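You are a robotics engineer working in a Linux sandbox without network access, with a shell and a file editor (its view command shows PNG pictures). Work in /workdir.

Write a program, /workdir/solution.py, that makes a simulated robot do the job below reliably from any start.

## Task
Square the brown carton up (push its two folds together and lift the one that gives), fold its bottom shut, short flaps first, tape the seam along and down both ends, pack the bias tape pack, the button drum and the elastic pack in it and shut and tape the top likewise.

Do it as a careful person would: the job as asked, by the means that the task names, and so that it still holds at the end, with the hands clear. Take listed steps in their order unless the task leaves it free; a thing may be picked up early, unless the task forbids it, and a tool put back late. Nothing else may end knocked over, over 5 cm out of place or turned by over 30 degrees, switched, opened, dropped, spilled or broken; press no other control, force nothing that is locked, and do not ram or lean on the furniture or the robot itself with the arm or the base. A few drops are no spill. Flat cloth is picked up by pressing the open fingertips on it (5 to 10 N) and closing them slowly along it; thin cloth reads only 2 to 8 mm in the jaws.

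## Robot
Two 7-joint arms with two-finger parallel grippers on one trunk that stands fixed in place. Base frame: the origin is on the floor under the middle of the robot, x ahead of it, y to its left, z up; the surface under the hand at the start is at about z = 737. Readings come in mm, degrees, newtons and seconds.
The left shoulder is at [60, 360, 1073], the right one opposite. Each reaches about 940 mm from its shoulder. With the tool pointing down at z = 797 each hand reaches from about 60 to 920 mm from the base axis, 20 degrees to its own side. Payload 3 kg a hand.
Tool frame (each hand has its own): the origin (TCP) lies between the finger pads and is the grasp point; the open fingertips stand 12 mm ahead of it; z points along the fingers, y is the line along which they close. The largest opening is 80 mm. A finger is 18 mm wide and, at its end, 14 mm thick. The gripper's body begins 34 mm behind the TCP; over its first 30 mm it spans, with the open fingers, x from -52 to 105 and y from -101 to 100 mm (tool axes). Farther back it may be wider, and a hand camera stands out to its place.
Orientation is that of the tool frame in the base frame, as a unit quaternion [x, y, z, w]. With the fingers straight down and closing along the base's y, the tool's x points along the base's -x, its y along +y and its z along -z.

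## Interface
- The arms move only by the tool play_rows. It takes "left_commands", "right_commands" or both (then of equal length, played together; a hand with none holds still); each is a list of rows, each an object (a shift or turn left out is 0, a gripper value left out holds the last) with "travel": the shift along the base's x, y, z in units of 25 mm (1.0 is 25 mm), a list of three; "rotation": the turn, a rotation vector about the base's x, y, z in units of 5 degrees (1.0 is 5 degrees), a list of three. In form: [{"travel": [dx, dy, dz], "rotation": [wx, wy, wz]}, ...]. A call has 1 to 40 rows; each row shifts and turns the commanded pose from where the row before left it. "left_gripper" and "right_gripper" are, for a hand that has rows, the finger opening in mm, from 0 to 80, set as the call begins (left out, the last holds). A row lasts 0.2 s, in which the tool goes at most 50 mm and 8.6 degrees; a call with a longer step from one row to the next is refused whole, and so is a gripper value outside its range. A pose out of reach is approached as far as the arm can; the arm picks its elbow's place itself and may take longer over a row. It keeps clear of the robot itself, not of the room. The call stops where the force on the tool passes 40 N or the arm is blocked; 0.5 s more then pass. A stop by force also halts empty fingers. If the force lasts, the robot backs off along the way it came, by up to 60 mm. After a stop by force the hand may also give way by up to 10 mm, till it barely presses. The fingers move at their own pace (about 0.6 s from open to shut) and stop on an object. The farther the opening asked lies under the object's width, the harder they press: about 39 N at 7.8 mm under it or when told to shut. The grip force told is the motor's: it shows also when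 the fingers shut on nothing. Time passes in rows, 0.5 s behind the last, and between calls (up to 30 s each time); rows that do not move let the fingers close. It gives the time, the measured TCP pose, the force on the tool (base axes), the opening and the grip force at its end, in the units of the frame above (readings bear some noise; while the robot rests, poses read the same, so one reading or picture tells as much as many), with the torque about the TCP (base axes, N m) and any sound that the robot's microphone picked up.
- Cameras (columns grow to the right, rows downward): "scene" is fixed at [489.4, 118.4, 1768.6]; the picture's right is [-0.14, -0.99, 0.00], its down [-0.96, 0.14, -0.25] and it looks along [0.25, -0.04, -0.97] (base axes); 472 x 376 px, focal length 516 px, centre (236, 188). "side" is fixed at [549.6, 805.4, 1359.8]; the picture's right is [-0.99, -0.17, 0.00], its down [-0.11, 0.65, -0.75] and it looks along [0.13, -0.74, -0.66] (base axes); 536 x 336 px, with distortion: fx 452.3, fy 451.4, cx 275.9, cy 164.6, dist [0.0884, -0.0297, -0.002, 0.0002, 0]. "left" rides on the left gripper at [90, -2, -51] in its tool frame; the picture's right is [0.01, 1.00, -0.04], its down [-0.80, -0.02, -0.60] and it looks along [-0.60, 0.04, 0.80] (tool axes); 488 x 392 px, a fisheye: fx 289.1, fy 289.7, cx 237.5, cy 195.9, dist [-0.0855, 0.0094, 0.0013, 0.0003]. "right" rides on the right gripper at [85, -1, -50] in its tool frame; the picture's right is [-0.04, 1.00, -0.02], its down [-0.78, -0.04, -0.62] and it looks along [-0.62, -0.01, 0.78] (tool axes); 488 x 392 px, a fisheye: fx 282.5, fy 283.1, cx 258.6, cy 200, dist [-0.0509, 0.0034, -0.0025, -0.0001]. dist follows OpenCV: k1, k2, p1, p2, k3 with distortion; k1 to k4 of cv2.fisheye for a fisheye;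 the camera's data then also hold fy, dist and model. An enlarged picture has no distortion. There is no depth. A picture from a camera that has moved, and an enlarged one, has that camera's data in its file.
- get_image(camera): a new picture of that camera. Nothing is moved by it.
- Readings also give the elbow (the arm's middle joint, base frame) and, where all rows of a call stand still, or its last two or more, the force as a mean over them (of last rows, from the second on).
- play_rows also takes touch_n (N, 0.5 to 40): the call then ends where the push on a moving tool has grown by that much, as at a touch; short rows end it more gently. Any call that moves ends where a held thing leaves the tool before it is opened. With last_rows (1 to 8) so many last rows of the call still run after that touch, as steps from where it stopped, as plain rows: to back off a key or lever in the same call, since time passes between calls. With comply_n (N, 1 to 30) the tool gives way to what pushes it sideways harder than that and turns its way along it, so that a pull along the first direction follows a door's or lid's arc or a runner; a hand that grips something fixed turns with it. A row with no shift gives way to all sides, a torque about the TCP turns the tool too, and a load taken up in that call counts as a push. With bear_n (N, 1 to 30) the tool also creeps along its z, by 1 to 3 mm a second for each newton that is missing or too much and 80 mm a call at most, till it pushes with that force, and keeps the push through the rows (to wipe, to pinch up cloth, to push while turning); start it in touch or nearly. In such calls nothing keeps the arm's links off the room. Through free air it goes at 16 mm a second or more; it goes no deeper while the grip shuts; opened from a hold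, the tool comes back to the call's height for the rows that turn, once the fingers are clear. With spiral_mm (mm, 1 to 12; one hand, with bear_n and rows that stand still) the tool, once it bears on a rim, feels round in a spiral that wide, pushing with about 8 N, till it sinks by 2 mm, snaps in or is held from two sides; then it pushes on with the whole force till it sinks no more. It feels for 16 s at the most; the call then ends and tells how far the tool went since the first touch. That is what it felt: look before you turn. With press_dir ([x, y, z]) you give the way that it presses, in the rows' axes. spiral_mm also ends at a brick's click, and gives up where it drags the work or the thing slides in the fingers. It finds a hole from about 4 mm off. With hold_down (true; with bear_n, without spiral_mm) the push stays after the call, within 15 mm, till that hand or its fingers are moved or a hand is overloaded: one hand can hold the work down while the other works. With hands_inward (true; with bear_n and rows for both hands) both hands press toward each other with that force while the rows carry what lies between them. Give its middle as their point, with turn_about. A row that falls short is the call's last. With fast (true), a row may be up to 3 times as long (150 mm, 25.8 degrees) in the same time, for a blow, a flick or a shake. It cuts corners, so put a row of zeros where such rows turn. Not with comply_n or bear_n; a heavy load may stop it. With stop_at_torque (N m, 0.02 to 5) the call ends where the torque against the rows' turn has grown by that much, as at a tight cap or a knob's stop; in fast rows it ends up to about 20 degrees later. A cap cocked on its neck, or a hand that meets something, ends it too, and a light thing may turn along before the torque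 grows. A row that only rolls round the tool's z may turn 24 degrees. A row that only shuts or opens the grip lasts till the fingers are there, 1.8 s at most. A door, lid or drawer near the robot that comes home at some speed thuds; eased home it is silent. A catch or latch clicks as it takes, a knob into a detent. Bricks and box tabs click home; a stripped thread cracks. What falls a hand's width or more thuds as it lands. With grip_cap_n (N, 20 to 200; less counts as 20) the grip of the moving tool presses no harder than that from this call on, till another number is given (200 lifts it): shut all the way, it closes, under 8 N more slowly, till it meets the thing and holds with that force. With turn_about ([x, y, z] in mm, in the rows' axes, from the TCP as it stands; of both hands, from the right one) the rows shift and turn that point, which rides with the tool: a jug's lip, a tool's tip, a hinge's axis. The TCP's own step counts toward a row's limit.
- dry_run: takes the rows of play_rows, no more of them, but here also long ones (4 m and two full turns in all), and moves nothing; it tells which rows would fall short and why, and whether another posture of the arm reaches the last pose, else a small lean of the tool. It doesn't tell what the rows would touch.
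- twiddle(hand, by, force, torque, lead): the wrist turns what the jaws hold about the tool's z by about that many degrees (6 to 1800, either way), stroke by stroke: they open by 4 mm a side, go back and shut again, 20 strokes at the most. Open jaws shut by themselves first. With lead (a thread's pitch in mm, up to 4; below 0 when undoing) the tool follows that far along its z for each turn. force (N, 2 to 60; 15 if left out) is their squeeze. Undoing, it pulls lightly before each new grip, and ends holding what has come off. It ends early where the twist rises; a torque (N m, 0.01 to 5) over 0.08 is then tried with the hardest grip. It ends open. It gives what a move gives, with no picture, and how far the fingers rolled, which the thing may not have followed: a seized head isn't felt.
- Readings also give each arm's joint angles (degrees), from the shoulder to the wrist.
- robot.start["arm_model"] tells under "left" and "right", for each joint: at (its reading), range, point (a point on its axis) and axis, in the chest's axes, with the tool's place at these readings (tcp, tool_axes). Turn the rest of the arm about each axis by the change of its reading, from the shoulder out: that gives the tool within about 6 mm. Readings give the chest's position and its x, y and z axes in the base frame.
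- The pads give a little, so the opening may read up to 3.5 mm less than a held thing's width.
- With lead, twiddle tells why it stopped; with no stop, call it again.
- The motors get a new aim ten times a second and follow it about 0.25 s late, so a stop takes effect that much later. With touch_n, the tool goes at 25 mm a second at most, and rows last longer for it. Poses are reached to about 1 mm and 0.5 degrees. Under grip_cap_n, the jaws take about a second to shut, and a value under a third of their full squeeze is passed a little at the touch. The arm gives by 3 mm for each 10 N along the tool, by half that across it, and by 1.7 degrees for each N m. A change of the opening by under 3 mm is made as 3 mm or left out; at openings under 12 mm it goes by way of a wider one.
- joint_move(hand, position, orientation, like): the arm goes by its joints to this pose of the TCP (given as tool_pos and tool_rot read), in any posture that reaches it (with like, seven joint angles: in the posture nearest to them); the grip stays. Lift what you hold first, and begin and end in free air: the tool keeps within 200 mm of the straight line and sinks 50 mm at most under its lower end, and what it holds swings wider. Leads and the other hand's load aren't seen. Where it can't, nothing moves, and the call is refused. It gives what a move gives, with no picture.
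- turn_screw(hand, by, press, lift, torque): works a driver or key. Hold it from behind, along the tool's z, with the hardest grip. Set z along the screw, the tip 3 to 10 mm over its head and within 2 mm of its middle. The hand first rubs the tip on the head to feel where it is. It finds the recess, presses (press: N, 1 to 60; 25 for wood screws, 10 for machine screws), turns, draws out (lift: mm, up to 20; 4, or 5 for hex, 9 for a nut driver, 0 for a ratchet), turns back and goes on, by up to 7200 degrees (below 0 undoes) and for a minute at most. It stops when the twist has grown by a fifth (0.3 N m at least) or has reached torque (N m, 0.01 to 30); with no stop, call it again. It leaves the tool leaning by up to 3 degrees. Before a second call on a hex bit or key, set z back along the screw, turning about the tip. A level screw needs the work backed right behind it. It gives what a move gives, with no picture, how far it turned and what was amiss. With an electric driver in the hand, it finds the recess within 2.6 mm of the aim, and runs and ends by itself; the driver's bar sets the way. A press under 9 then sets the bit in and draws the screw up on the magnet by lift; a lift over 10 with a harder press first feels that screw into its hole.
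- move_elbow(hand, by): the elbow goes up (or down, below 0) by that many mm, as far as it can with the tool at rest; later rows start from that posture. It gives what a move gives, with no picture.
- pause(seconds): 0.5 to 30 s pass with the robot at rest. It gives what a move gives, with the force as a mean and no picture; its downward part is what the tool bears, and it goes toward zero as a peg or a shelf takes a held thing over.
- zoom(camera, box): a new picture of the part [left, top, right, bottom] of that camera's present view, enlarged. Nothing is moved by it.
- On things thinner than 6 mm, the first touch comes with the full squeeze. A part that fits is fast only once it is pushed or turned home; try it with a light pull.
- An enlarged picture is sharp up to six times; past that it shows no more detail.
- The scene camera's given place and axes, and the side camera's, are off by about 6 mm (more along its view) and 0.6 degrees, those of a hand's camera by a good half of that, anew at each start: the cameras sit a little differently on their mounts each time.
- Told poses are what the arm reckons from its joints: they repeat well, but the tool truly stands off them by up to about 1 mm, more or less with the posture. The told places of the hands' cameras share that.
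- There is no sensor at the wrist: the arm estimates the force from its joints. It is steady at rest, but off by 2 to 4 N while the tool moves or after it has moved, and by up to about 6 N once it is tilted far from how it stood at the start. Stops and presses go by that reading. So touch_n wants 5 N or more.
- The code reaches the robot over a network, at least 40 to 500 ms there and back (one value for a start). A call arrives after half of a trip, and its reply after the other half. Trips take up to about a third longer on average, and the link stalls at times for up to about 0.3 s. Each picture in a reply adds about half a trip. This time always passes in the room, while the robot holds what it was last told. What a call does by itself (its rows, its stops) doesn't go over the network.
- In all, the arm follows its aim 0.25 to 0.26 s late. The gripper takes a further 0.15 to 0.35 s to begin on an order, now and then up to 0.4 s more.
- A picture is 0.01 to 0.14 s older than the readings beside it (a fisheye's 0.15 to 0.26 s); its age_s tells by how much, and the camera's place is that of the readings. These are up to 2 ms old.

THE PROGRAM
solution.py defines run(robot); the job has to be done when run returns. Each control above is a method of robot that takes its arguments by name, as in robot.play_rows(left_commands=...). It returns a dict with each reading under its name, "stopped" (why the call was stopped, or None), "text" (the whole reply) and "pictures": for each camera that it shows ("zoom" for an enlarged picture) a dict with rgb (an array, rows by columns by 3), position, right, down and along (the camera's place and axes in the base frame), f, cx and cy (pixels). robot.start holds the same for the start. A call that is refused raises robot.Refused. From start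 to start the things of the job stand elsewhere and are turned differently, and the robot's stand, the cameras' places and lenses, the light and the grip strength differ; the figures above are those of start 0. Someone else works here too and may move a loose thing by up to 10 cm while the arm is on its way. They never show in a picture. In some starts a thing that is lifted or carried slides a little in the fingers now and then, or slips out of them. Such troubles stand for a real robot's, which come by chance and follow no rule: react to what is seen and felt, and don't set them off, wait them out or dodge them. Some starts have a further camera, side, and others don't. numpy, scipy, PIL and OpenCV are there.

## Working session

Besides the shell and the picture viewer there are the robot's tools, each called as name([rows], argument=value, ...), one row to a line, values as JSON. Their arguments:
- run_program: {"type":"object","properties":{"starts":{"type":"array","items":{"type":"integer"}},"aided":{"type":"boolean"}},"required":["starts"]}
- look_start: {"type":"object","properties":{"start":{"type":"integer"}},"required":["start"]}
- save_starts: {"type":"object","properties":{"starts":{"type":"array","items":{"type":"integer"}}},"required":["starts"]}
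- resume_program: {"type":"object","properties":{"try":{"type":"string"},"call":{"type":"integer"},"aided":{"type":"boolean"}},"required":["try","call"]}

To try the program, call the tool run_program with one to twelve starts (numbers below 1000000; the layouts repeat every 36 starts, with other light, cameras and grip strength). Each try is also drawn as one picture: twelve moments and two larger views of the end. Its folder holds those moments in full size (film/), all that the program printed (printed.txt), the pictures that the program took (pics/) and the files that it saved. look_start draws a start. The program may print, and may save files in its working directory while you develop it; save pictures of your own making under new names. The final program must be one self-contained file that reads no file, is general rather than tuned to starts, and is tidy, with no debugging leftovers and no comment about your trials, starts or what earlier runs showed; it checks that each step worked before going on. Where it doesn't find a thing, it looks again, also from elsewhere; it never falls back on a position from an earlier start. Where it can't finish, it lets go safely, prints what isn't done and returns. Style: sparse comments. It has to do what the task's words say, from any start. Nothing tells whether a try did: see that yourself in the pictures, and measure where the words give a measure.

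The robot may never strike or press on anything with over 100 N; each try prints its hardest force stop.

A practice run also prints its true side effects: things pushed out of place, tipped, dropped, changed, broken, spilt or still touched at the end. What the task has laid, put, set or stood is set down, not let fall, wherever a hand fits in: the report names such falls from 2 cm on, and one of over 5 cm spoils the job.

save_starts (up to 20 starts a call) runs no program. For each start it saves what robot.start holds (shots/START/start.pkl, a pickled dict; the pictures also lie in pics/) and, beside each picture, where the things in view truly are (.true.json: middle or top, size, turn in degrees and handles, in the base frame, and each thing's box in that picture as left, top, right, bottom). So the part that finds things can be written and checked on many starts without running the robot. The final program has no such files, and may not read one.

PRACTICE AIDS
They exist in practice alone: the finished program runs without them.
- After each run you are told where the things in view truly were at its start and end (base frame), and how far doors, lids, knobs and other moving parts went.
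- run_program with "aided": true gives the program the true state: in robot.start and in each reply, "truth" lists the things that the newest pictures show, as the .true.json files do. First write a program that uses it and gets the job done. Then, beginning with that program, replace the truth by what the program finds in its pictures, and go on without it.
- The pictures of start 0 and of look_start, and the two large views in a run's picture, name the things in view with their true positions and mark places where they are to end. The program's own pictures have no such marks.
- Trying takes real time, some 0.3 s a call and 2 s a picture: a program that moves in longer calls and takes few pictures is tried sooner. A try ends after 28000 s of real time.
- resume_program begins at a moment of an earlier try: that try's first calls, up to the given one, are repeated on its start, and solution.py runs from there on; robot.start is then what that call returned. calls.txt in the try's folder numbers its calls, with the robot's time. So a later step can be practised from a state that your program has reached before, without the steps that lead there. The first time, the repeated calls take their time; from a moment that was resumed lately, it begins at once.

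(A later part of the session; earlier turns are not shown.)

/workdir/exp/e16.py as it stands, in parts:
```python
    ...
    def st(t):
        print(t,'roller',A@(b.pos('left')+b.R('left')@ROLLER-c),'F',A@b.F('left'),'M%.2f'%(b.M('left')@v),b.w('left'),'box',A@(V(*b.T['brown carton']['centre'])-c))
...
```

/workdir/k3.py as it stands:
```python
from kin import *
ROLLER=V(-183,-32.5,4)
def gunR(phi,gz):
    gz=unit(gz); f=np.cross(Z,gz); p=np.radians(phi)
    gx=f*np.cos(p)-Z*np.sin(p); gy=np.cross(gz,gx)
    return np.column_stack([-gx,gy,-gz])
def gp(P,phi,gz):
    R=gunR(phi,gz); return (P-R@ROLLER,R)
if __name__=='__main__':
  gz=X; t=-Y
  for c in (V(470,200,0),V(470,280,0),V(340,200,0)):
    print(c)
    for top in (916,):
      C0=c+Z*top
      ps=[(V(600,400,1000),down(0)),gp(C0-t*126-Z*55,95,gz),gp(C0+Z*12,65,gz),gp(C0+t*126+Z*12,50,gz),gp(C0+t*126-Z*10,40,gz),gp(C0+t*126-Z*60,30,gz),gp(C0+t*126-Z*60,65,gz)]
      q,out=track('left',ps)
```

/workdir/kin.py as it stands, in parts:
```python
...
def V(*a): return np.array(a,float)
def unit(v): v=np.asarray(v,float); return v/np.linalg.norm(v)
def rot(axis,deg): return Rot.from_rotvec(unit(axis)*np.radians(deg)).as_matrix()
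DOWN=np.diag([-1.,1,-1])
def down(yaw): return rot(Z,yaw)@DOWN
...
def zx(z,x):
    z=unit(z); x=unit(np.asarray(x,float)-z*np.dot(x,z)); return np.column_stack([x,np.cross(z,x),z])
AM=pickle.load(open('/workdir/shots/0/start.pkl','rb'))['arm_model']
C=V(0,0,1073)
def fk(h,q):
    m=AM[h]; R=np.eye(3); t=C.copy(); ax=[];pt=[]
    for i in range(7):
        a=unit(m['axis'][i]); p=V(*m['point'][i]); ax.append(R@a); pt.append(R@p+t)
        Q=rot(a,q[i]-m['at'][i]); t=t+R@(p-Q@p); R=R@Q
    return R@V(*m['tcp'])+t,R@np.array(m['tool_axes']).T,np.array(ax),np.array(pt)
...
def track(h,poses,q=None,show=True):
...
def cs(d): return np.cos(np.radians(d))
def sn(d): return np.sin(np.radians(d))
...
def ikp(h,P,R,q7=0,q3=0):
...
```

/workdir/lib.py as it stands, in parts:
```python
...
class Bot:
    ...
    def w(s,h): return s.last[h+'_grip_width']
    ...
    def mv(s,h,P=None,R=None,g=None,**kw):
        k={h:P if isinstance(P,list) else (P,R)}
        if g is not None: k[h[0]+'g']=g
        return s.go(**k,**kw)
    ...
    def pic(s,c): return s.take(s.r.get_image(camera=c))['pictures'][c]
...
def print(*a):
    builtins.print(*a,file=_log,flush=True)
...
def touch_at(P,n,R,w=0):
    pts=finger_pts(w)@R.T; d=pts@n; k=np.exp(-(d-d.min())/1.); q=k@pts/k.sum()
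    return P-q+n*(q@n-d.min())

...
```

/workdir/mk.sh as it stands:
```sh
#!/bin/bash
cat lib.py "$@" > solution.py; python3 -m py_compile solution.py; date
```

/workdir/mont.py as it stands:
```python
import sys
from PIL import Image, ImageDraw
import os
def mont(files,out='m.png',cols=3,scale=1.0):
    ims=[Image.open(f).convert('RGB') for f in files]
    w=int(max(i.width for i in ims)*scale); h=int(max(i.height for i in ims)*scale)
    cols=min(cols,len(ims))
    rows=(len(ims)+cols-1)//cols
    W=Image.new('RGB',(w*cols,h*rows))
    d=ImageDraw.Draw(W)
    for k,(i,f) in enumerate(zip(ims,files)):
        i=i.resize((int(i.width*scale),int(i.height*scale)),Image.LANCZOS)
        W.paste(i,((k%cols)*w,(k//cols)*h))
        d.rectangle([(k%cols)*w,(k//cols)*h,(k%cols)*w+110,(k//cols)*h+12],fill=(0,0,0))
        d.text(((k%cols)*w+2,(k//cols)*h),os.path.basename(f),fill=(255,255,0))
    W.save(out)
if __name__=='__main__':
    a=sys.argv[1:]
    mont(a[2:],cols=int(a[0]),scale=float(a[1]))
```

View /workdir/m.png

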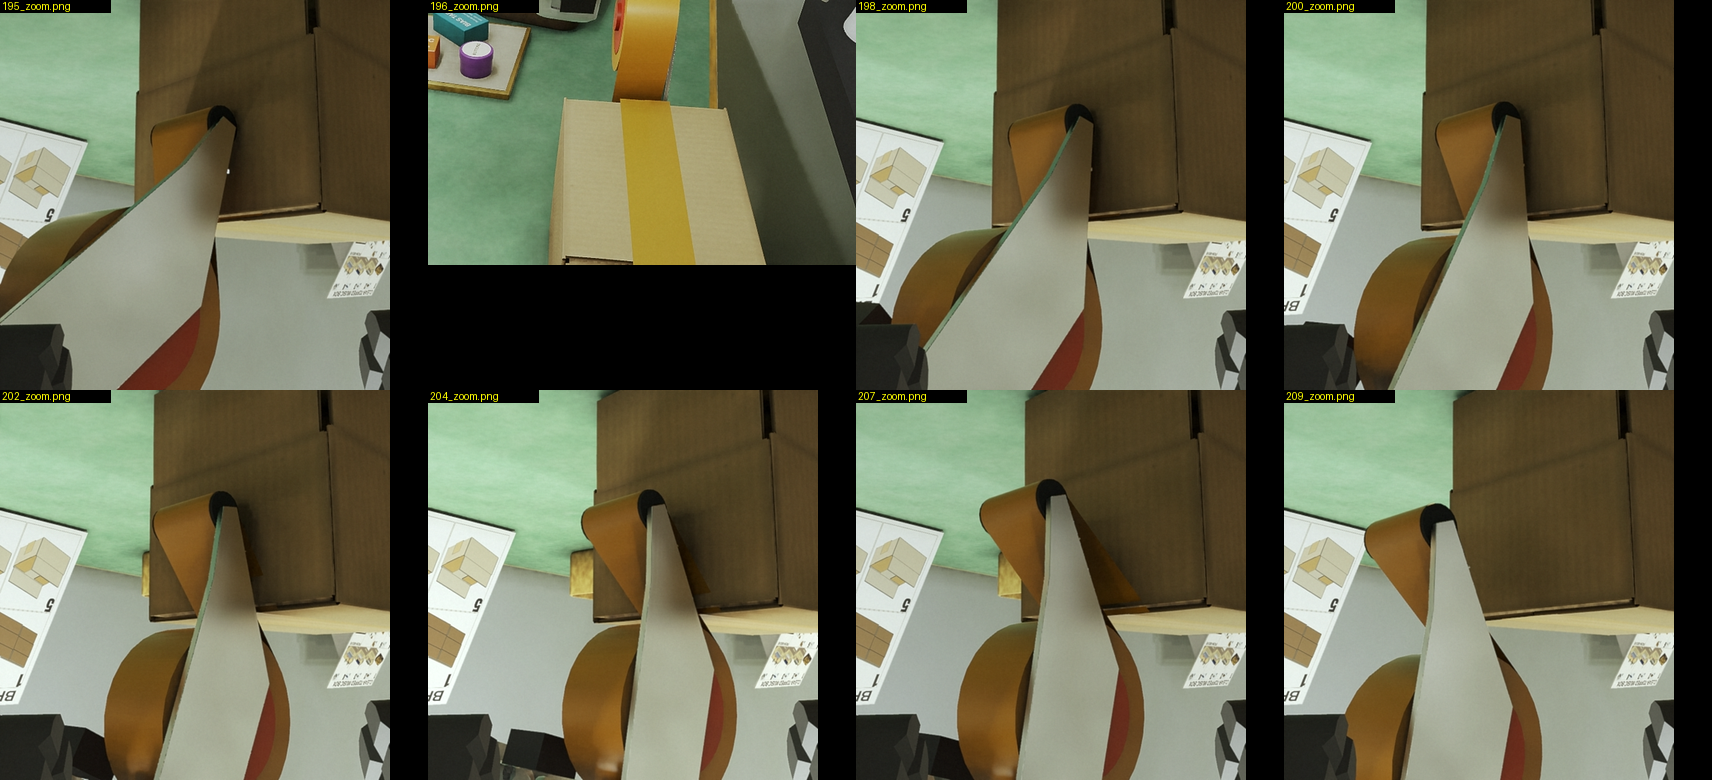

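```bash
cd /workdir && python3 - <<'EOF'
s=open('kin.py').read()
s=s.replace("def rot(axis,deg): return Rot.from_rotvec(unit(axis)*np.radians(deg)).as_matrix()","""import math
def rot(axis,deg):
    x,y,z=axis; n=math.sqrt(x*x+y*y+z*z); x/=n;y/=n;z/=n; c=math.cos(math.radians(deg)); s=math.sin(math.radians(deg)); t=1-c
    return np.array([[t*x*x+c,t*x*y-s*z,t*x*z+s*y],[t*x*y+s*z,t*y*y+c,t*y*z-s*x],[t*x*z-s*y,t*y*z+s*x,t*z*z+c]])""")
s=s.replace("a=unit(m['axis'][i]); p=V(*m['point'][i])","a=m['A'][i]; p=m['P'][i]")
s=s.replace("C=V(0,0,1073)","C=V(0,0,1073)\nfor _m in (AM['left'],AM['right']): _m['A']=np.array([unit(a) for a in _m['axis']]); _m['P']=np.array(_m['point'],float)")
open('kin.py','w').write(s)
EOF
cat > k5.py <<'EOF'
from kin import *
from k3 import gp
lo,hi=np.array(AM['left']['range']).T
for az in (60,75,90,105):
 v=rot(Z,az)@X; u=-np.cross(Z,v)
 for bx in (510,550,590):
  for by in (0,130,260):
   o=[]
   for top in (916,842):
    C0=V(bx,by,top); best=(-99,)
    ps=[gp(C0-u*140-Z*50,92,v),gp(C0-u*126+Z*12,92,v),gp(C0+Z*12,92,v),gp(C0+u*108+Z*12,80,v),gp(C0+u*112+Z*12,42,v),gp(C0+u*126-Z*50,38,v),gp(C0+u*220+Z*0,85,v)]
    for q3 in (-40,0,40):
      q,e,m=ikp('left',*ps[0],-40,q3)
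      if e>2: continue
      Q=[];E=0
      for p in ps:
        q,out=track('left',[p],q,False); Q.append(q); E=max(E,out[0][0])
      M=np.minimum(np.array(Q)-lo,hi-np.array(Q)); M[:,3]=np.minimum(M[:,3],np.array(Q)[:,3]-29); k=np.unravel_index(M.argmin(),M.shape)
      best=max(best,(round(M.min()) if E<3 else -1,q3,'p%d j%d'%(k[0],k[1]+1)))
    o.append(best)
   print(az,bx,by,o)
EOF
time python3 k5.py
```

```text
60 510 0 [(-1, 40, 'p4 j7'), (-1, 40, 'p4 j4')]
60 510 130 [(-1, 40, 'p5 j7'), (-1, 40, 'p5 j4')]
60 510 260 [(5, -40, 'p5 j7'), (8, -40, 'p5 j7')]
60 550 0 [(-1, 40, 'p4 j4'), (-1, 40, 'p4 j4')]
60 550 130 [(-1, 40, 'p6 j4'), (-1, 40, 'p6 j4')]
60 550 260 [(-1, 40, 'p4 j7'), (-1, 40, 'p4 j4')]
60 590 0 [(-1, 40, 'p4 j4'), (-1, 40, 'p5 j4')]
60 590 130 [(-1, 40, 'p4 j4'), (-1, 40, 'p4 j4')]
60 590 260 [(-1, 40, 'p4 j4'), (-1, 40, 'p4 j4')]
75 510 0 [(4, 0, 'p5 j7'), (6, 0, 'p5 j7')]
75 510 130 [(9, 0, 'p5 j7'), (13, 0, 'p5 j7')]
75 510 260 [(10, 0, 'p5 j7'), (14, -40, 'p5 j7')]
75 550 0 [(-1, 40, 'p4 j7'), (-1, 40, 'p6 j4')]
75 550 130 [(0, 0, 'p5 j7'), (-1, 40, 'p5 j7')]
75 550 260 [(1, -40, 'p5 j7'), (1, 0, 'p5 j7')]
75 590 0 [(-1, 40, 'p6 j4'), (-1, 40, 'p6 j4')]
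75 590 130 [(-1, 40, 'p6 j4'), (-1, 40, 'p6 j4')]
75 590 260 [(-1, 40, 'p6 j4'), (-1, 40, 'p6 j4')]
90 510 0 [(11, 0, 'p0 j4'), (13, 40, 'p1 j4')]
90 510 130 [(3, 0, 'p0 j4'), (6, -40, 'p1 j4')]
90 510 260 [(9, 40, 'p0 j4'), (10, 40, 'p0 j4')]
90 550 0 [(8, 40, 'p5 j7'), (12, 40, 'p5 j7')]
90 550 130 [(10, 0, 'p0 j4'), (12, 40, 'p1 j4')]
90 550 260 [(9, 0, 'p5 j7'), (13, 0, 'p5 j7')]
90 590 0 [(-1, 40, 'p5 j7'), (-1, 40, 'p6 j4')]
90 590 130 [(3, 0, 'p5 j7'), (6, 0, 'p5 j7')]
90 590 260 [(1, 0, 'p5 j7'), (2, 0, 'p5 j7')]
105 510 0 [(15, -40, 'p5 j7'), (14, 40, 'p1 j4')]
105 510 130 [(1, -40, 'p0 j4'), (2, -40, 'p0 j4')]
105 510 260 [(-99,), (-99,)]
105 550 0 [(18, 40, 'p0 j4'), (19, 40, 'p1 j4')]
105 550 130 [(7, -40, 'p0 j4'), (7, 0, 'p0 j4')]
105 550 260 [(2, 40, 'p0 j4'), (5, 40, 'p1 j4')]
105 590 0 [(16, 40, 'p5 j7'), (20, 40, 'p5 j7')]
105 590 130 [(12, 0, 'p0 j4'), (13, 40, 'p1 j4')]
105 590 260 [(9, 40, 'p0 j4'), (12, 40, 'p1 j4')]
real	0m8.087s
user	0m7.119s
sys	0m0.137s
```

```bash
cd /workdir && grep -E " 12[5-8]\." runs/019_start0/calls.txt; cat > exp/e17.py <<'EOF'
def run(robot):
    b=Bot(robot); c=V(501,125,910); u=-Y; v=X
    def B(a,bb,w): return c+u*a+v*bb+Z*w
    def edge(a,at=-93,r=60,off=0):
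        d=Z*cs(a)-v*sn(a); return B(at,77,4)+d*r+(v*cs(a)+Z*sn(a))*off,zx(u,d)
    b.mv('right',B(45,-77,115),zx(-Z,u),g=40); b.mv('right',B(45,-77,66),step=15); b.mv('right',g=0,still=4); b.st('grip'); print(b.w('right'))
    b.mv('left',[edge(50),edge(35)]); b.mv('left',g=24,still=4); b.mv('left',*edge(35,-150),step=15); b.st('rel'); b.pic('left')
    b.mv('left',V(560,380,1000),zx(-Y*sn(75)-Z*cs(75),Z))
    c0=c; c1=V(565,110,910); path=[]
    for t in np.linspace(0,1,8)[1:]:
        c=c0+(c1-c0)*t; v=rot(Z,100*t)@X; u=np.cross(v,Z); path.append((B(45,-77,66),zx(-Z,u)))
    b.mv('right',path,turn=6); b.pic('side'); b.pic('left'); b.st('yawed')
    RB=zx(-v*sn(75)-Z*cs(75),Z)
    def back(a,r,off=0):
        d=Z*cs(a)-v*sn(a); n=v*cs(a)+Z*sn(a); return touch_at(B(0,77,4)+d*r+n*(2+off),n,RB),RB
    b.mv('left',*back(30,42,25),g=80); b.mv('left',[back(30,42),back(50,40),back(68,36)],step=8); b.st('back')
    b.mv('right',g=54,still=4); b.st('open')
    RH=zx(-Z,u)
    def hold(vv,w,at=45): return B(at,vv,w+12),RH
    def near(a,r=58): return hold(-77+r*sn(a)-2*cs(a)+27,4+r*cs(a)+2*sn(a))
    for a in (0,15,30,45,62):
        b.mv('right',*near(a),step=8); b.st(a)
    b.pic('side'); b.pic('right')
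    b.mv('right',*hold(0,20),step=5); b.st(20)
    b.by('left',v*60+Z*5,step=15); b.st('left off')
    b.mv('right',*hold(0,-3),step=5); b.st('shut'); b.pic('right'); b.pic('left')
    R=down(12); P=V(816,498,737+33)+rot(Z,12)@V(-42,-18,0)
    b.mv('left',[(B(0,220,60),RB),(P+Z*120,R)],g=50); b.mv('left',P,step=20); b.mv('left',g=0,still=5); print(b.w('left'))
    b.mv('left',P+Z*150,step=25); b.mv('left',V(600,450,1080),down(100),step=25); print(b.q('left'))
    b.pic('side'); b.st('ready'); print(b.q('left'),b.q('right'))
    for t in b.T.values():
        if 'wall' in t['name']: print(t)
EOF
./mk.sh exp/e17.py; cat > k6.py <<'EOF'
from kin import *
from k3 import gp
v=rot(Z,100)@X; u=-np.cross(Z,v); C0=V(565,110,916)
ps=[(V(780,470,920),down(12)),(V(600,420,1100),down(10)),gp(C0-u*160+v*120+Z*40,60,v),gp(C0-u*140+Z*30,85,v),gp(C0-u*140-Z*50,85,v),gp(C0-u*126+Z*12,85,v),gp(C0-u*85+Z*12,100,v),gp(C0+u*108+Z*12,80,v),gp(C0+u*112+Z*12,42,v),gp(C0+u*126-Z*50,40,v),gp(C0+u*220+Z*0,85,v)]
track('left',ps)
EOF
python3 k6.py
```

```text
93 125.9 s play_rows
94 126.0 s get_image
95 126.1 s get_image
96 127.9 s play_rows
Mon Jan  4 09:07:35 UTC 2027
left [780. 470. 920.] q [-7. 41. -3. 80.  2. 59.  2.] err 0 margin 58 j2 wrist [ 693.  455. 1127.] elb [ 328.  395. 1257.]
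left [ 600.  420. 1100.] q [ -4.  -2.  -2. 116.  -0.  65.   4.] err 0 margin 58 j4 wrist [ 513.  410. 1307.] elb [ 131.  368. 1392.]
left [ 448.3  215.3 1130.7] q [ -6. -22.  -3. 156.  90.  88.  76.] err 0 margin 18 j4 wrist [ 350.  408. 1191.] elb [  18.  360. 1397.]
left [ 410.3   86.8 1131.1] q [  5. -28.  12. 160. 111.  75.  51.] err 0 margin 14 j4 wrist [ 312.  280. 1192.] elb [ -20.  351. 1390.]
left [ 410.3   86.8 1051.1] q [  4. -15.  12. 161. 113.  79.  37.] err 0 margin 13 j4 wrist [ 328.  283. 1126.] elb [  53.  344. 1399.]
left [ 424.    89.2 1113.1] q [  4. -23.  11. 159. 111.  76.  48.] err 0 margin 15 j4 wrist [ 329.  283. 1178.] elb [   9.  348. 1395.]
left [ 417.8   88.1 1102.6] q [  4. -23.  12. 160. 112.  77.  31.] err 0 margin 14 j4 wrist [ 325.  282. 1169.] elb [  11.  346. 1396.]
left [ 670.4  132.7 1113.9] q [ -2.  16.   7. 115.  98.  78.  59.] err 0 margin 59 j4 wrist [ 569.  325. 1172.] elb [ 224.  357. 1356.]
left [ 787.1  153.2 1074.6] q [ -3.  37.   6.  87.  94.  78. 103.] err 0 margin 16 j7 wrist [ 680.  345. 1125.] elb [ 317.  364. 1274.]
left [ 805.9  156.5 1008.5] q [ -3.  47.   5.  81.  94.  79. 102.] err 0 margin 17 j7 wrist [ 702.  348. 1063.] elb [ 347.  366. 1230.]
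left [ 764.8  149.3 1101.1] q [-3. 31.  6. 93. 95. 78. 60.] err 0 margin 59 j7 wrist [ 658.  341. 1152.] elb [ 295.  362. 1300.]
```

```bash
cd /workdir && cat lib.py && cat exp/e17.py && cat mk.sh last.sh
```

```text
import numpy as np, cv2, json
from scipy.spatial.transform import Rotation as Rot
np.set_printoptions(precision=1,suppress=True,linewidth=200)
HANDS=('left','right')
X,Y,Z=np.eye(3)
def V(*a): return np.array(a,float)
def unit(v): v=np.asarray(v,float); return v/np.linalg.norm(v)
def rot(axis,deg): return Rot.from_rotvec(unit(axis)*np.radians(deg)).as_matrix()
DOWN=np.diag([-1.,1,-1])
def down(yaw): return rot(Z,yaw)@DOWN
def rv(R): return np.degrees(Rot.from_matrix(R).as_rotvec())
def frame(z,y):
    z=unit(z); y=unit(np.asarray(y,float)-z*np.dot(y,z)); return np.column_stack([np.cross(y,z),y,z])
class Bot:
    def __init__(s,robot):
        s.r=robot; s.last=robot.start; s.T={}; s.cmd={}
        if 'left_tool_pos' not in s.last: s.last=robot.pause(seconds=0.5)
        s.take(s.last); s.sync()
    def take(s,r):
        if 'left_tool_pos' in r:
            s.last=r; builtins.print('%.1f'%r['time_s'],*[str(x) for h in HANDS for x in (s.pos(h).round(),s.q(h).round())],file=_ql,flush=True)
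        s.fresh=set()
        for t in r.get('truth') or []: s.T[t['name']]=t; s.fresh.add(t['name'])
        return r
    def sync(s,hands=HANDS):
        for h in hands: s.cmd[h]=(s.pos(h),s.R(h))
    def pos(s,h): return np.array(s.last[h+'_tool_pos'],float)
    def R(s,h): return Rot.from_quat(s.last[h+'_tool_rot']).as_matrix()
    def F(s,h): return np.array(s.last[h+'_wrist_force'],float)
    def M(s,h): return np.array(s.last[h+'_ft_torque'],float)
    def q(s,h): return np.array(s.last[h+'_joint angles'],float)
    def w(s,h): return s.last[h+'_grip_width']
    def go(s,left=None,right=None,step=40,turn=8,lg=None,rg=None,still=0,**kw):
        paths={}
        for h,p in (('left',left),('right',right)):
            if p is None:
                if (lg if h=='left' else rg) is not None: p=[s.cmd[h]]
                else: continue
            if isinstance(p,tuple): p=[p]
            paths[h]=list(p)
        n=max(len(p) for p in paths.values())
        rows={h:[] for h in paths}; cur={h:s.cmd[h] for h in paths}
        for i in range(n):
            d={}
            for h,p in paths.items():
                P,R=p[min(i,len(p)-1)]
                P=cur[h][0] if P is None else np.asarray(P,float); R=cur[h][1] if R is None else R
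                d[h]=(P-cur[h][0],rv(R@cur[h][1].T)); cur[h]=(P,R)
            k=max(1,int(np.ceil(max(max(np.linalg.norm(a)/step,np.linalg.norm(b)/turn) for a,b in d.values())-1e-6)))
            for h,(a,b) in d.items():
                rows[h]+=[{'travel':(a/k/25).tolist(),'rotation':(b/k/5).tolist()}]*k
        for h in rows: rows[h]+=[{'travel':[0,0,0]}]*still
        N=len(next(iter(rows.values())))
        for i in range(0,N,40):
            a={h+'_commands':rows[h][i:i+40] for h in rows}
            if i==0:
                if lg is not None: a['left_gripper']=lg
                if rg is not None: a['right_gripper']=rg
            r=s.take(s.r.play_rows(**a,**kw))
            extra=[l for l in r['text'].split('\n') if not l.startswith(('left_','right_','time_s','chest','left joints','right joints','stops so far'))]
            if extra: print('   >>',' | '.join(extra))
            if 'out of reach' in r['text'] and not r['stopped']:
                s.sync(paths); print('q',s.q('left'),s.q('right')); raise RuntimeError('reach')
            if r['stopped']:
                s.sync(paths); return r['stopped']
        s.cmd.update(cur)
        return None
    def mv(s,h,P=None,R=None,g=None,**kw):
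        k={h:P if isinstance(P,list) else (P,R)}
        if g is not None: k[h[0]+'g']=g
        return s.go(**k,**kw)
    def by(s,h,d,**kw): return s.mv(h,s.cmd[h][0]+np.asarray(d,float),**kw)
    def jm(s,h,P,R,like=None):
        k={} if like is None else {'like':[float(x) for x in like]}
        r=s.take(s.r.joint_move(hand=h,position=[float(x) for x in P],orientation=Rot.from_matrix(R).as_quat().tolist(),**k)); s.sync([h]); return r['stopped']
    def pause(s,t): s.take(s.r.pause(seconds=t))
    def pic(s,c): return s.take(s.r.get_image(camera=c))['pictures'][c]
    def zoom(s,c,box): return s.take(s.r.zoom(camera=c,box=[int(x) for x in box]))['pictures']['zoom']
    def ang(s,n):
        n='brown carton '+n
        return s.T[n]['now'] if n in s.fresh else None
    def wall(s):
        for n in ('left wall','right wall'):
            if s.ang(n) is not None: return s.ang(n)
        if s.ang('back wall') is not None: return 180-s.ang('back wall')
    def st(s,tag=''):
        f=lambda a:'?' if a is None else '%.0f'%a
        g=lambda v,p='%.0f':','.join(p%x for x in v)
        o='W%s B[%s] T[%s]'%(f(s.wall()),*[' '.join(f(s.ang('%s %s flap'%(a,e))) for a in ('left','right','front','back')) for e in ('bottom','top')])
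        c=s.T.get('brown carton') if 'brown carton' in s.fresh else None; i=s.T.get('brown carton inside')
        print('%s t%.0f L %s F %s R %s F %s'%(tag,s.last['time_s'],g(s.pos('left')),g(s.F('left'),'%.1f'),g(s.pos('right')),g(s.F('right'),'%.1f')),o,('c %s y%d t%d'%(g(c['centre']),c['yaw'],c['tilt'])) if c else ('in %s y%d'%(g(i['top']),i['yaw']) if i else ''))
def project(cam,P):
    d=np.asarray(P,float)-cam['position']; x,y,z=d@V(*cam['right']),d@V(*cam['down']),d@V(*cam['along'])
    return np.stack([cam['cx']+cam['f']*x/z,cam['cy']+cam['f']*y/z],-1)
CAM0={'scene':{"position": [489.4, 118.4, 1768.6], "right": [-0.141, -0.99, 0.0], "down": [-0.958, 0.1365, -0.2522], "along": [0.2496, -0.0356, -0.9677], "f": 516.5, "cx": 236.0, "cy": 188.0,'w':472,'h':376},
'side':{"position": [549.6, 805.4, 1359.8], "right": [-0.9851, -0.172, 0.0], "down": [-0.1132, 0.6484, -0.7529], "along": [0.1295, -0.7416, -0.6582], "f": 452.3, "cx": 275.9, "cy": 164.6,'w':536,'h':336}}
def zat(b,c,P,r=200):
    cam=CAM0[c]; u,v=project(cam,P); k=r*cam['f']/np.linalg.norm(V(*P)-cam['position'])
    return b.zoom(c,[max(0,u-k),max(0,v-k),min(cam['w'],u+k),min(cam['h'],v+k)])
import builtins, time
_log=open('log.txt','w'); _ql=open('q.txt','w')
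def print(*a):
    builtins.print(*a,file=_log,flush=True)
HC={'left':(V(90,-2,-51),unit([0.01,1,-0.04]),unit([-0.8,-0.02,-0.6]),unit([-0.6,0.04,0.8]),289.1,237.5,195.9),'right':(V(85,-1,-50),unit([-0.04,1,-0.02]),unit([-0.78,-0.04,-0.62]),unit([-0.62,-0.01,0.78]),282.5,258.6,200)}
def hzoom(b,h,P,r):
    p,ri,do,al,f,cx,cy=HC[h]; d=b.R(h).T@(np.asarray(P,float)-b.pos(h))-p
    x,y,z=d@ri,d@do,d@al; th=np.arctan2(np.hypot(x,y),z); k=f*th*(1-.07*th*th)/max(np.hypot(x,y),1e-6)
    u,v=cx+k*x,cy+k*y; k=f*np.arctan(r/np.linalg.norm(d))
    try: return b.zoom(h,[max(0,u-k),max(0,v-k),min(488,u+k),min(392,v+k)])
    except Exception as e: print('zoom fail',e)
def campose(h,eye,target,up):
    p,ri,do,al=HC[h][:4]
    A=frame(al,do); B=frame(np.asarray(target,float)-eye,up); R=B@A.T
    return np.asarray(eye,float)-R@p,R
def blind(b):
    pass
def gunR(phi,gz=Y):
    gz=unit(gz); f=np.cross(Z,gz); p=np.radians(phi)
    gx=f*np.cos(p)-Z*np.sin(p); gy=np.cross(gz,gx)
    return np.column_stack([-gx,gy,-gz])
ROLLER=V(-183,-32.5,4)
def gunpose(P,phi,gz=Y):
    R=gunR(phi,gz); return (np.asarray(P,float)-R@ROLLER,R)
def zx(z,x):
    z=unit(z); x=unit(np.asarray(x,float)-z*np.dot(x,z)); return np.column_stack([x,np.cross(z,x),z])
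def cs(d): return np.cos(np.radians(d))
def sn(d): return np.sin(np.radians(d))
def boxc(b):
    l,r=(V(*b.T['brown carton %s wall'%n]['centre']) for n in ('left','right'))
    return (l+r)/2,unit(r-l)
def finger_pts(w=0):
    return np.array([[sx*9,sy*(w/2+y),z] for sx in (-1,1) for sy in (-1,1) for y,z in ((13.5,12),)])
def touch_at(P,n,R,w=0):
    pts=finger_pts(w)@R.T; d=pts@n; k=np.exp(-(d-d.min())/1.); q=k@pts/k.sum()
    return P-q+n*(q@n-d.min())

AM={'left': {'at': [2.69, -12.72, 4.46, 138.64, 1.22, 53.98, 6.29], 'range': [[-164.0, 164.0], [-99.0, 99.0], [-164.0, 164.0], [6.0, 174.0], [-164.0, 164.0], [-33.0, 179.0], [-209.0, 119.0]], 'point': [[60.0, 360.0, 0.0], [60.0, 360.0, 0.0], [-9.5, 363.3, 308.2], [70.3, 353.1, 326.4], [427.2, 311.8, 167.7], [427.2, 311.8, 167.7], [514.8, 302.0, 60.8]], 'axis': [[0.0, 0.0, -1.0], [0.0469, 0.9989, 0.0], [0.22, -0.0103, -0.9755], [0.1225, 0.9923, 0.0171], [-0.8046, 0.0892, 0.5871], [0.1101, 0.9939, -0.0002], [-0.0012, 0.0003, 1.0]], 'slides': [False, False, False, False, False, False, False], 'tcp': [514.9, 302.0, -39.2], 'tool_axes': [[-1.0, 0.0006, -0.0012], [0.0006, 1.0, -0.0003], [0.0012, -0.0003, -1.0]]}, 'right': {'at': [18.96, -7.65, 5.73, 126.81, 0.86, 60.84, 24.19], 'range': [[-164.0, 164.0], [-99.0, 99.0], [-164.0, 164.0], [6.0, 174.0], [-164.0, 164.0], [-33.0, 179.0], [-209.0, 119.0]], 'point': [[60.0, -360.0, 0.0], [60.0, -360.0, 0.0], [20.2, -373.7, 313.2], [94.5, -339.4, 324.1], [436.4, -184.3, 208.8], [436.4, -184.3, 208.8], [516.6, -148.3, 101.8]], 'axis': [[0.0, 0.0, 1.0], [-0.3249, 0.9457, 0.0], [-0.1259, -0.0432, 0.9911], [-0.4168, 0.9089, -0.0133], [0.7962, 0.358, -0.4878], [-0.4102, 0.912, -0.0002], [-0.0004, -0.0004, -1.0]], 'slides': [False, False, False, False, False, False, False], 'tcp': [516.6, -148.3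, 1.8], 'tool_axes': [[-1.0, -0.0004, 0.0004], [-0.0004, 1.0, -0.0004], [-0.0004, -0.0004, -1.0]]}}
def fk(h,q):
    m=AM[h]; R=np.eye(3); t=V(0,0,1073); ax=[];pt=[]
    for i in range(7):
        a=unit(m['axis'][i]); p=V(*m['point'][i]); ax.append(R@a); pt.append(R@p+t)
        Q=rot(a,q[i]-m['at'][i]); t=t+R@(p-Q@p); R=R@Q
    return R@V(*m['tcp'])+t,R@np.array(m['tool_axes']).T,np.array(ax),np.array(pt)
def ik(h,P,R,q=None,it=80):
    q=V(10,20,0,110,0,60,-30) if q is None else np.array(q,float); lo,hi=np.array(AM[h]['range']).T
    for _ in range(it):
        p,r,ax,pt=fk(h,q); e=np.r_[(P-p)/300,np.radians(rv(R@r.T))]
        J=np.vstack([np.cross(ax,p-pt).T/300,ax.T]); Ji=J.T@np.linalg.inv(J@J.T+1e-4*np.eye(6))
        g=np.radians(np.maximum(0,lo+20-q)-np.maximum(0,q-hi+20))*.2; g[2]-=np.radians(q[2])*.3
        d=np.degrees(Ji@e+(np.eye(7)-Ji@J)@g); d*=min(1,15/max(abs(d).max(),1e-9)); q=np.clip(q+d,lo,hi)
    return q
def jmv(b,h,P,R,q7=-30): 
    q=ik(h,P,R,V(10,20,0,110,0,60,q7)); r=b.jm(h,P,R,like=q); print('jm',q,b.q(h),r); return r
def run(robot):
    b=Bot(robot); c=V(501,125,910); u=-Y; v=X
    def B(a,bb,w): return c+u*a+v*bb+Z*w
    def edge(a,at=-93,r=60,off=0):
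        d=Z*cs(a)-v*sn(a); return B(at,77,4)+d*r+(v*cs(a)+Z*sn(a))*off,zx(u,d)
    b.mv('right',B(45,-77,115),zx(-Z,u),g=40); b.mv('right',B(45,-77,66),step=15); b.mv('right',g=0,still=4); b.st('grip'); print(b.w('right'))
    b.mv('left',[edge(50),edge(35)]); b.mv('left',g=24,still=4); b.mv('left',*edge(35,-150),step=15); b.st('rel'); b.pic('left')
    b.mv('left',V(560,380,1000),zx(-Y*sn(75)-Z*cs(75),Z))
    c0=c; c1=V(565,110,910); path=[]
    for t in np.linspace(0,1,8)[1:]:
        c=c0+(c1-c0)*t; v=rot(Z,100*t)@X; u=np.cross(v,Z); path.append((B(45,-77,66),zx(-Z,u)))
    b.mv('right',path,turn=6); b.pic('side'); b.pic('left'); b.st('yawed')
    RB=zx(-v*sn(75)-Z*cs(75),Z)
    def back(a,r,off=0):
        d=Z*cs(a)-v*sn(a); n=v*cs(a)+Z*sn(a); return touch_at(B(0,77,4)+d*r+n*(2+off),n,RB),RB
    b.mv('left',*back(30,42,25),g=80); b.mv('left',[back(30,42),back(50,40),back(68,36)],step=8); b.st('back')
    b.mv('right',g=54,still=4); b.st('open')
    RH=zx(-Z,u)
    def hold(vv,w,at=45): return B(at,vv,w+12),RH
    def near(a,r=58): return hold(-77+r*sn(a)-2*cs(a)+27,4+r*cs(a)+2*sn(a))
    for a in (0,15,30,45,62):
        b.mv('right',*near(a),step=8); b.st(a)
    b.pic('side'); b.pic('right')
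    b.mv('right',*hold(0,20),step=5); b.st(20)
    b.by('left',v*60+Z*5,step=15); b.st('left off')
    b.mv('right',*hold(0,-3),step=5); b.st('shut'); b.pic('right'); b.pic('left')
    R=down(12); P=V(816,498,737+33)+rot(Z,12)@V(-42,-18,0)
    b.mv('left',[(B(0,220,60),RB),(P+Z*120,R)],g=50); b.mv('left',P,step=20); b.mv('left',g=0,still=5); print(b.w('left'))
    b.mv('left',P+Z*150,step=25); b.mv('left',V(600,450,1080),down(100),step=25); print(b.q('left'))
    b.pic('side'); b.st('ready'); print(b.q('left'),b.q('right'))
    for t in b.T.values():
        if 'wall' in t['name']: print(t)
#!/bin/bash
cat lib.py "$@" > solution.py; python3 -m py_compile solution.py; date
#!/bin/bash
d=${D:-$(ls -d runs/* | tail -1)}; echo $d; date
cat $d/log.txt 2>/dev/null | sed 's/; the commanded pose now lies.*//; s/the force on the tool changed by as much as was asked/touch/; s/(the readings are from after.*//' | cut -c1-${W:-230} | tail -${N:-80}
tail -1 $d/calls.txt
f=$(ls $d/pics/*.png 2>/dev/null | grep -v /000_ | tail -${P:-12})
[ -n "$f" ] && python3 mont.py ${1:-4} ${2:-0.9} $f
```

```bash
cd /workdir && ls; ls exp; ls tries 2>/dev/null | tail -30; cat kin.py; cat k3.py | head -60
```

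```text
__pycache__
exp
k2.py
k3.py
k4.py
k5.py
k6.py
kin.py
last.sh
lib.py
m.png
mk.sh
mont.py
pics
rect.py
runs
shots
solution.py
start0
t1.py
e1.py
e10.py
e11.py
e12.py
e13.py
e14.py
e15.py
e16.py
e17.py
e2.py
e3.py
e4.py
e5.py
e6.py
e7.py
e8.py
e9.py
import numpy as np,pickle
from scipy.spatial.transform import Rotation as Rot
np.set_printoptions(precision=1,suppress=True,linewidth=200)
X,Y,Z=np.eye(3)
def V(*a): return np.array(a,float)
def unit(v): v=np.asarray(v,float); return v/np.linalg.norm(v)
import math
def rot(axis,deg):
    x,y,z=axis; n=math.sqrt(x*x+y*y+z*z); x/=n;y/=n;z/=n; c=math.cos(math.radians(deg)); s=math.sin(math.radians(deg)); t=1-c
    return np.array([[t*x*x+c,t*x*y-s*z,t*x*z+s*y],[t*x*y+s*z,t*y*y+c,t*y*z-s*x],[t*x*z-s*y,t*y*z+s*x,t*z*z+c]])
DOWN=np.diag([-1.,1,-1])
def down(yaw): return rot(Z,yaw)@DOWN
def rv(R): return np.degrees(Rot.from_matrix(R).as_rotvec())
def frame(z,y):
    z=unit(z); y=unit(np.asarray(y,float)-z*np.dot(y,z)); return np.column_stack([np.cross(y,z),y,z])
def zx(z,x):
    z=unit(z); x=unit(np.asarray(x,float)-z*np.dot(x,z)); return np.column_stack([x,np.cross(z,x),z])
AM=pickle.load(open('/workdir/shots/0/start.pkl','rb'))['arm_model']
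C=V(0,0,1073)
for _m in (AM['left'],AM['right']): _m['A']=np.array([unit(a) for a in _m['axis']]); _m['P']=np.array(_m['point'],float)
def fk(h,q):
    m=AM[h]; R=np.eye(3); t=C.copy(); ax=[];pt=[]
    for i in range(7):
        a=m['A'][i]; p=m['P'][i]; ax.append(R@a); pt.append(R@p+t)
        Q=rot(a,q[i]-m['at'][i]); t=t+R@(p-Q@p); R=R@Q
    return R@V(*m['tcp'])+t,R@np.array(m['tool_axes']).T,np.array(ax),np.array(pt)
def ik(h,P,R,q,it=30):
    q=np.array(q,float); lo,hi=np.array(AM[h]['range']).T
    for _ in range(it):
        p,r,ax,pt=fk(h,q); e=np.r_[(P-p)/300,np.radians(rv(R@r.T))]
        J=np.vstack([np.cross(ax,p-pt).T/300,ax.T]); Ji=J.T@np.linalg.inv(J@J.T+1e-4*np.eye(6))
        g=np.radians(np.maximum(0,lo+20-q)-np.maximum(0,q-hi+20))*.2
        d=np.degrees(Ji@e+(np.eye(7)-Ji@J)@g); d*=min(1,15/max(abs(d).max(),1e-9)); q=np.clip(q+d,lo,hi)
        if np.linalg.norm(e)<1e-3 and abs(d).max()<.2: break
    p,r,_,_=fk(h,q)
    return q,np.linalg.norm(P-p)+5*np.linalg.norm(rv(R@r.T))
def track(h,poses,q=None,show=True):
    q=np.array(AM[h]['at']) if q is None else q; lo,hi=np.array(AM[h]['range']).T; out=[]
    for P,R in poses:
        p,r,_,_=fk(h,q); w=rv(R@r.T); n=int(max(np.linalg.norm(P-p)/40,np.linalg.norm(w)/10))+1; worst=0
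        for k in range(1,n+1):
            q,e=ik(h,p+(P-p)*k/n,Rot.from_rotvec(np.radians(w)*k/n).as_matrix()@r,q,8); worst=max(worst,e)
        m=np.minimum(q-lo,hi-q); out.append((worst,m.min()))
        if show: print(h,P,'q',q.round(),'err %.0f margin %.0f j%d'%(worst,m.min(),m.argmin()+1),'wrist',fk(h,q)[3][4].round(),'elb',fk(h,q)[3][3].round())
    return q,out
def cs(d): return np.cos(np.radians(d))
def sn(d): return np.sin(np.radians(d))
def spheres(h,q):
    P,R,ax,pt=fk(h,q); S=[]
    def cap(a,b,r,n=4):
        for t in np.linspace(0,1,n): S.append(np.r_[a+(b-a)*t,r])
    cap(pt[0]-ax[1]*75,pt[0]+ax[1]*75,70,3); cap(pt[0],pt[0]-Z*330,70)
    cap(pt[0],pt[0]+(pt[2]-pt[0])*.8,62,5); cap(pt[3]-ax[3]*60,pt[3]+ax[3]*60,65,3)
    d=ax[4]*np.sign(ax[4]@(pt[4]-pt[3])); cap(pt[4]-d*320,pt[4]-d*200,62,3)
    for s in (-1,1): cap(pt[4]-d*180+s*ax[5]*40,pt[4]+s*ax[5]*80,48,4)
    cap(pt[4],P-R[:,2]*207,52,2); cap(P-R[:,2]*225,P-R[:,2]*140,48,3)
    for z in (-57,-90): cap(P+R@V(0,-82,z),P+R@V(0,82,z),24,6)
    S.append(np.r_[P+R@V(90,0,-68),25]); S.append(np.r_[P+R@V(-40,0,-65),22]); cap(P,P-R[:,2]*25,18,2)
    return np.array(S)
def gap(A,B): return (np.linalg.norm(A[:,None,:3]-B[None,:,:3],axis=2)-A[:,None,3]-B[None,:,3]).min()
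def gunsph(P,R): 
    g=lambda x,y,r:np.r_[P+R@V(-(x+42),y+18,4),r]
    return np.array([g(x,-18,16) for x in range(-140,-20,25)]+[g(38+28*cs(a),8+28*sn(a),31) for a in range(0,360,45)]+[g(120,-40,29)])
def ikp(h,P,R,q7=0,q3=0):
    q=V(10,20,q3,110,0,60,q7); lo,hi=np.array(AM[h]['range']).T
    for _ in range(80):
        p,r,ax,pt=fk(h,q); e=np.r_[(P-p)/300,np.radians(rv(R@r.T))]
        J=np.vstack([np.cross(ax,p-pt).T/300,ax.T]); Ji=J.T@np.linalg.inv(J@J.T+1e-4*np.eye(6))
        g=np.zeros(7); g[2]-=np.radians(q[2]-q3)*.5
        d=np.degrees(Ji@e+(np.eye(7)-Ji@J)@g); d*=min(1,15/max(abs(d).max(),1e-9)); q=np.clip(q+d,lo,hi)
        if abs(d).max()<.05: break
    p,r,_,_=fk(h,q)
    return q,np.linalg.norm(P-p)+5*np.linalg.norm(rv(R@r.T)),np.minimum(q-lo,hi-q).min()
from kin import *
ROLLER=V(-183,-32.5,4)
def gunR(phi,gz):
    gz=unit(gz); f=np.cross(Z,gz); p=np.radians(phi)
    gx=f*np.cos(p)-Z*np.sin(p); gy=np.cross(gz,gx)
    return np.column_stack([-gx,gy,-gz])
def gp(P,phi,gz):
    R=gunR(phi,gz); return (P-R@ROLLER,R)
if __name__=='__main__':
  gz=X; t=-Y
  for c in (V(470,200,0),V(470,280,0),V(340,200,0)):
    print(c)
    for top in (916,):
      C0=c+Z*top
      ps=[(V(600,400,1000),down(0)),gp(C0-t*126-Z*55,95,gz),gp(C0+Z*12,65,gz),gp(C0+t*126+Z*12,50,gz),gp(C0+t*126-Z*10,40,gz),gp(C0+t*126-Z*60,30,gz),gp(C0+t*126-Z*60,65,gz)]
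      q,out=track('left',ps)
```

```bash
cd /workdir && sed -i "s/b.mv('left',V(600,450,1080),down(100),step=25)/b.mv('left',V(600,420,1100),down(10),step=25)/" exp/e17.py && ./mk.sh exp/e17.py
```

```text
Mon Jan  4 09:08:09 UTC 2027
```

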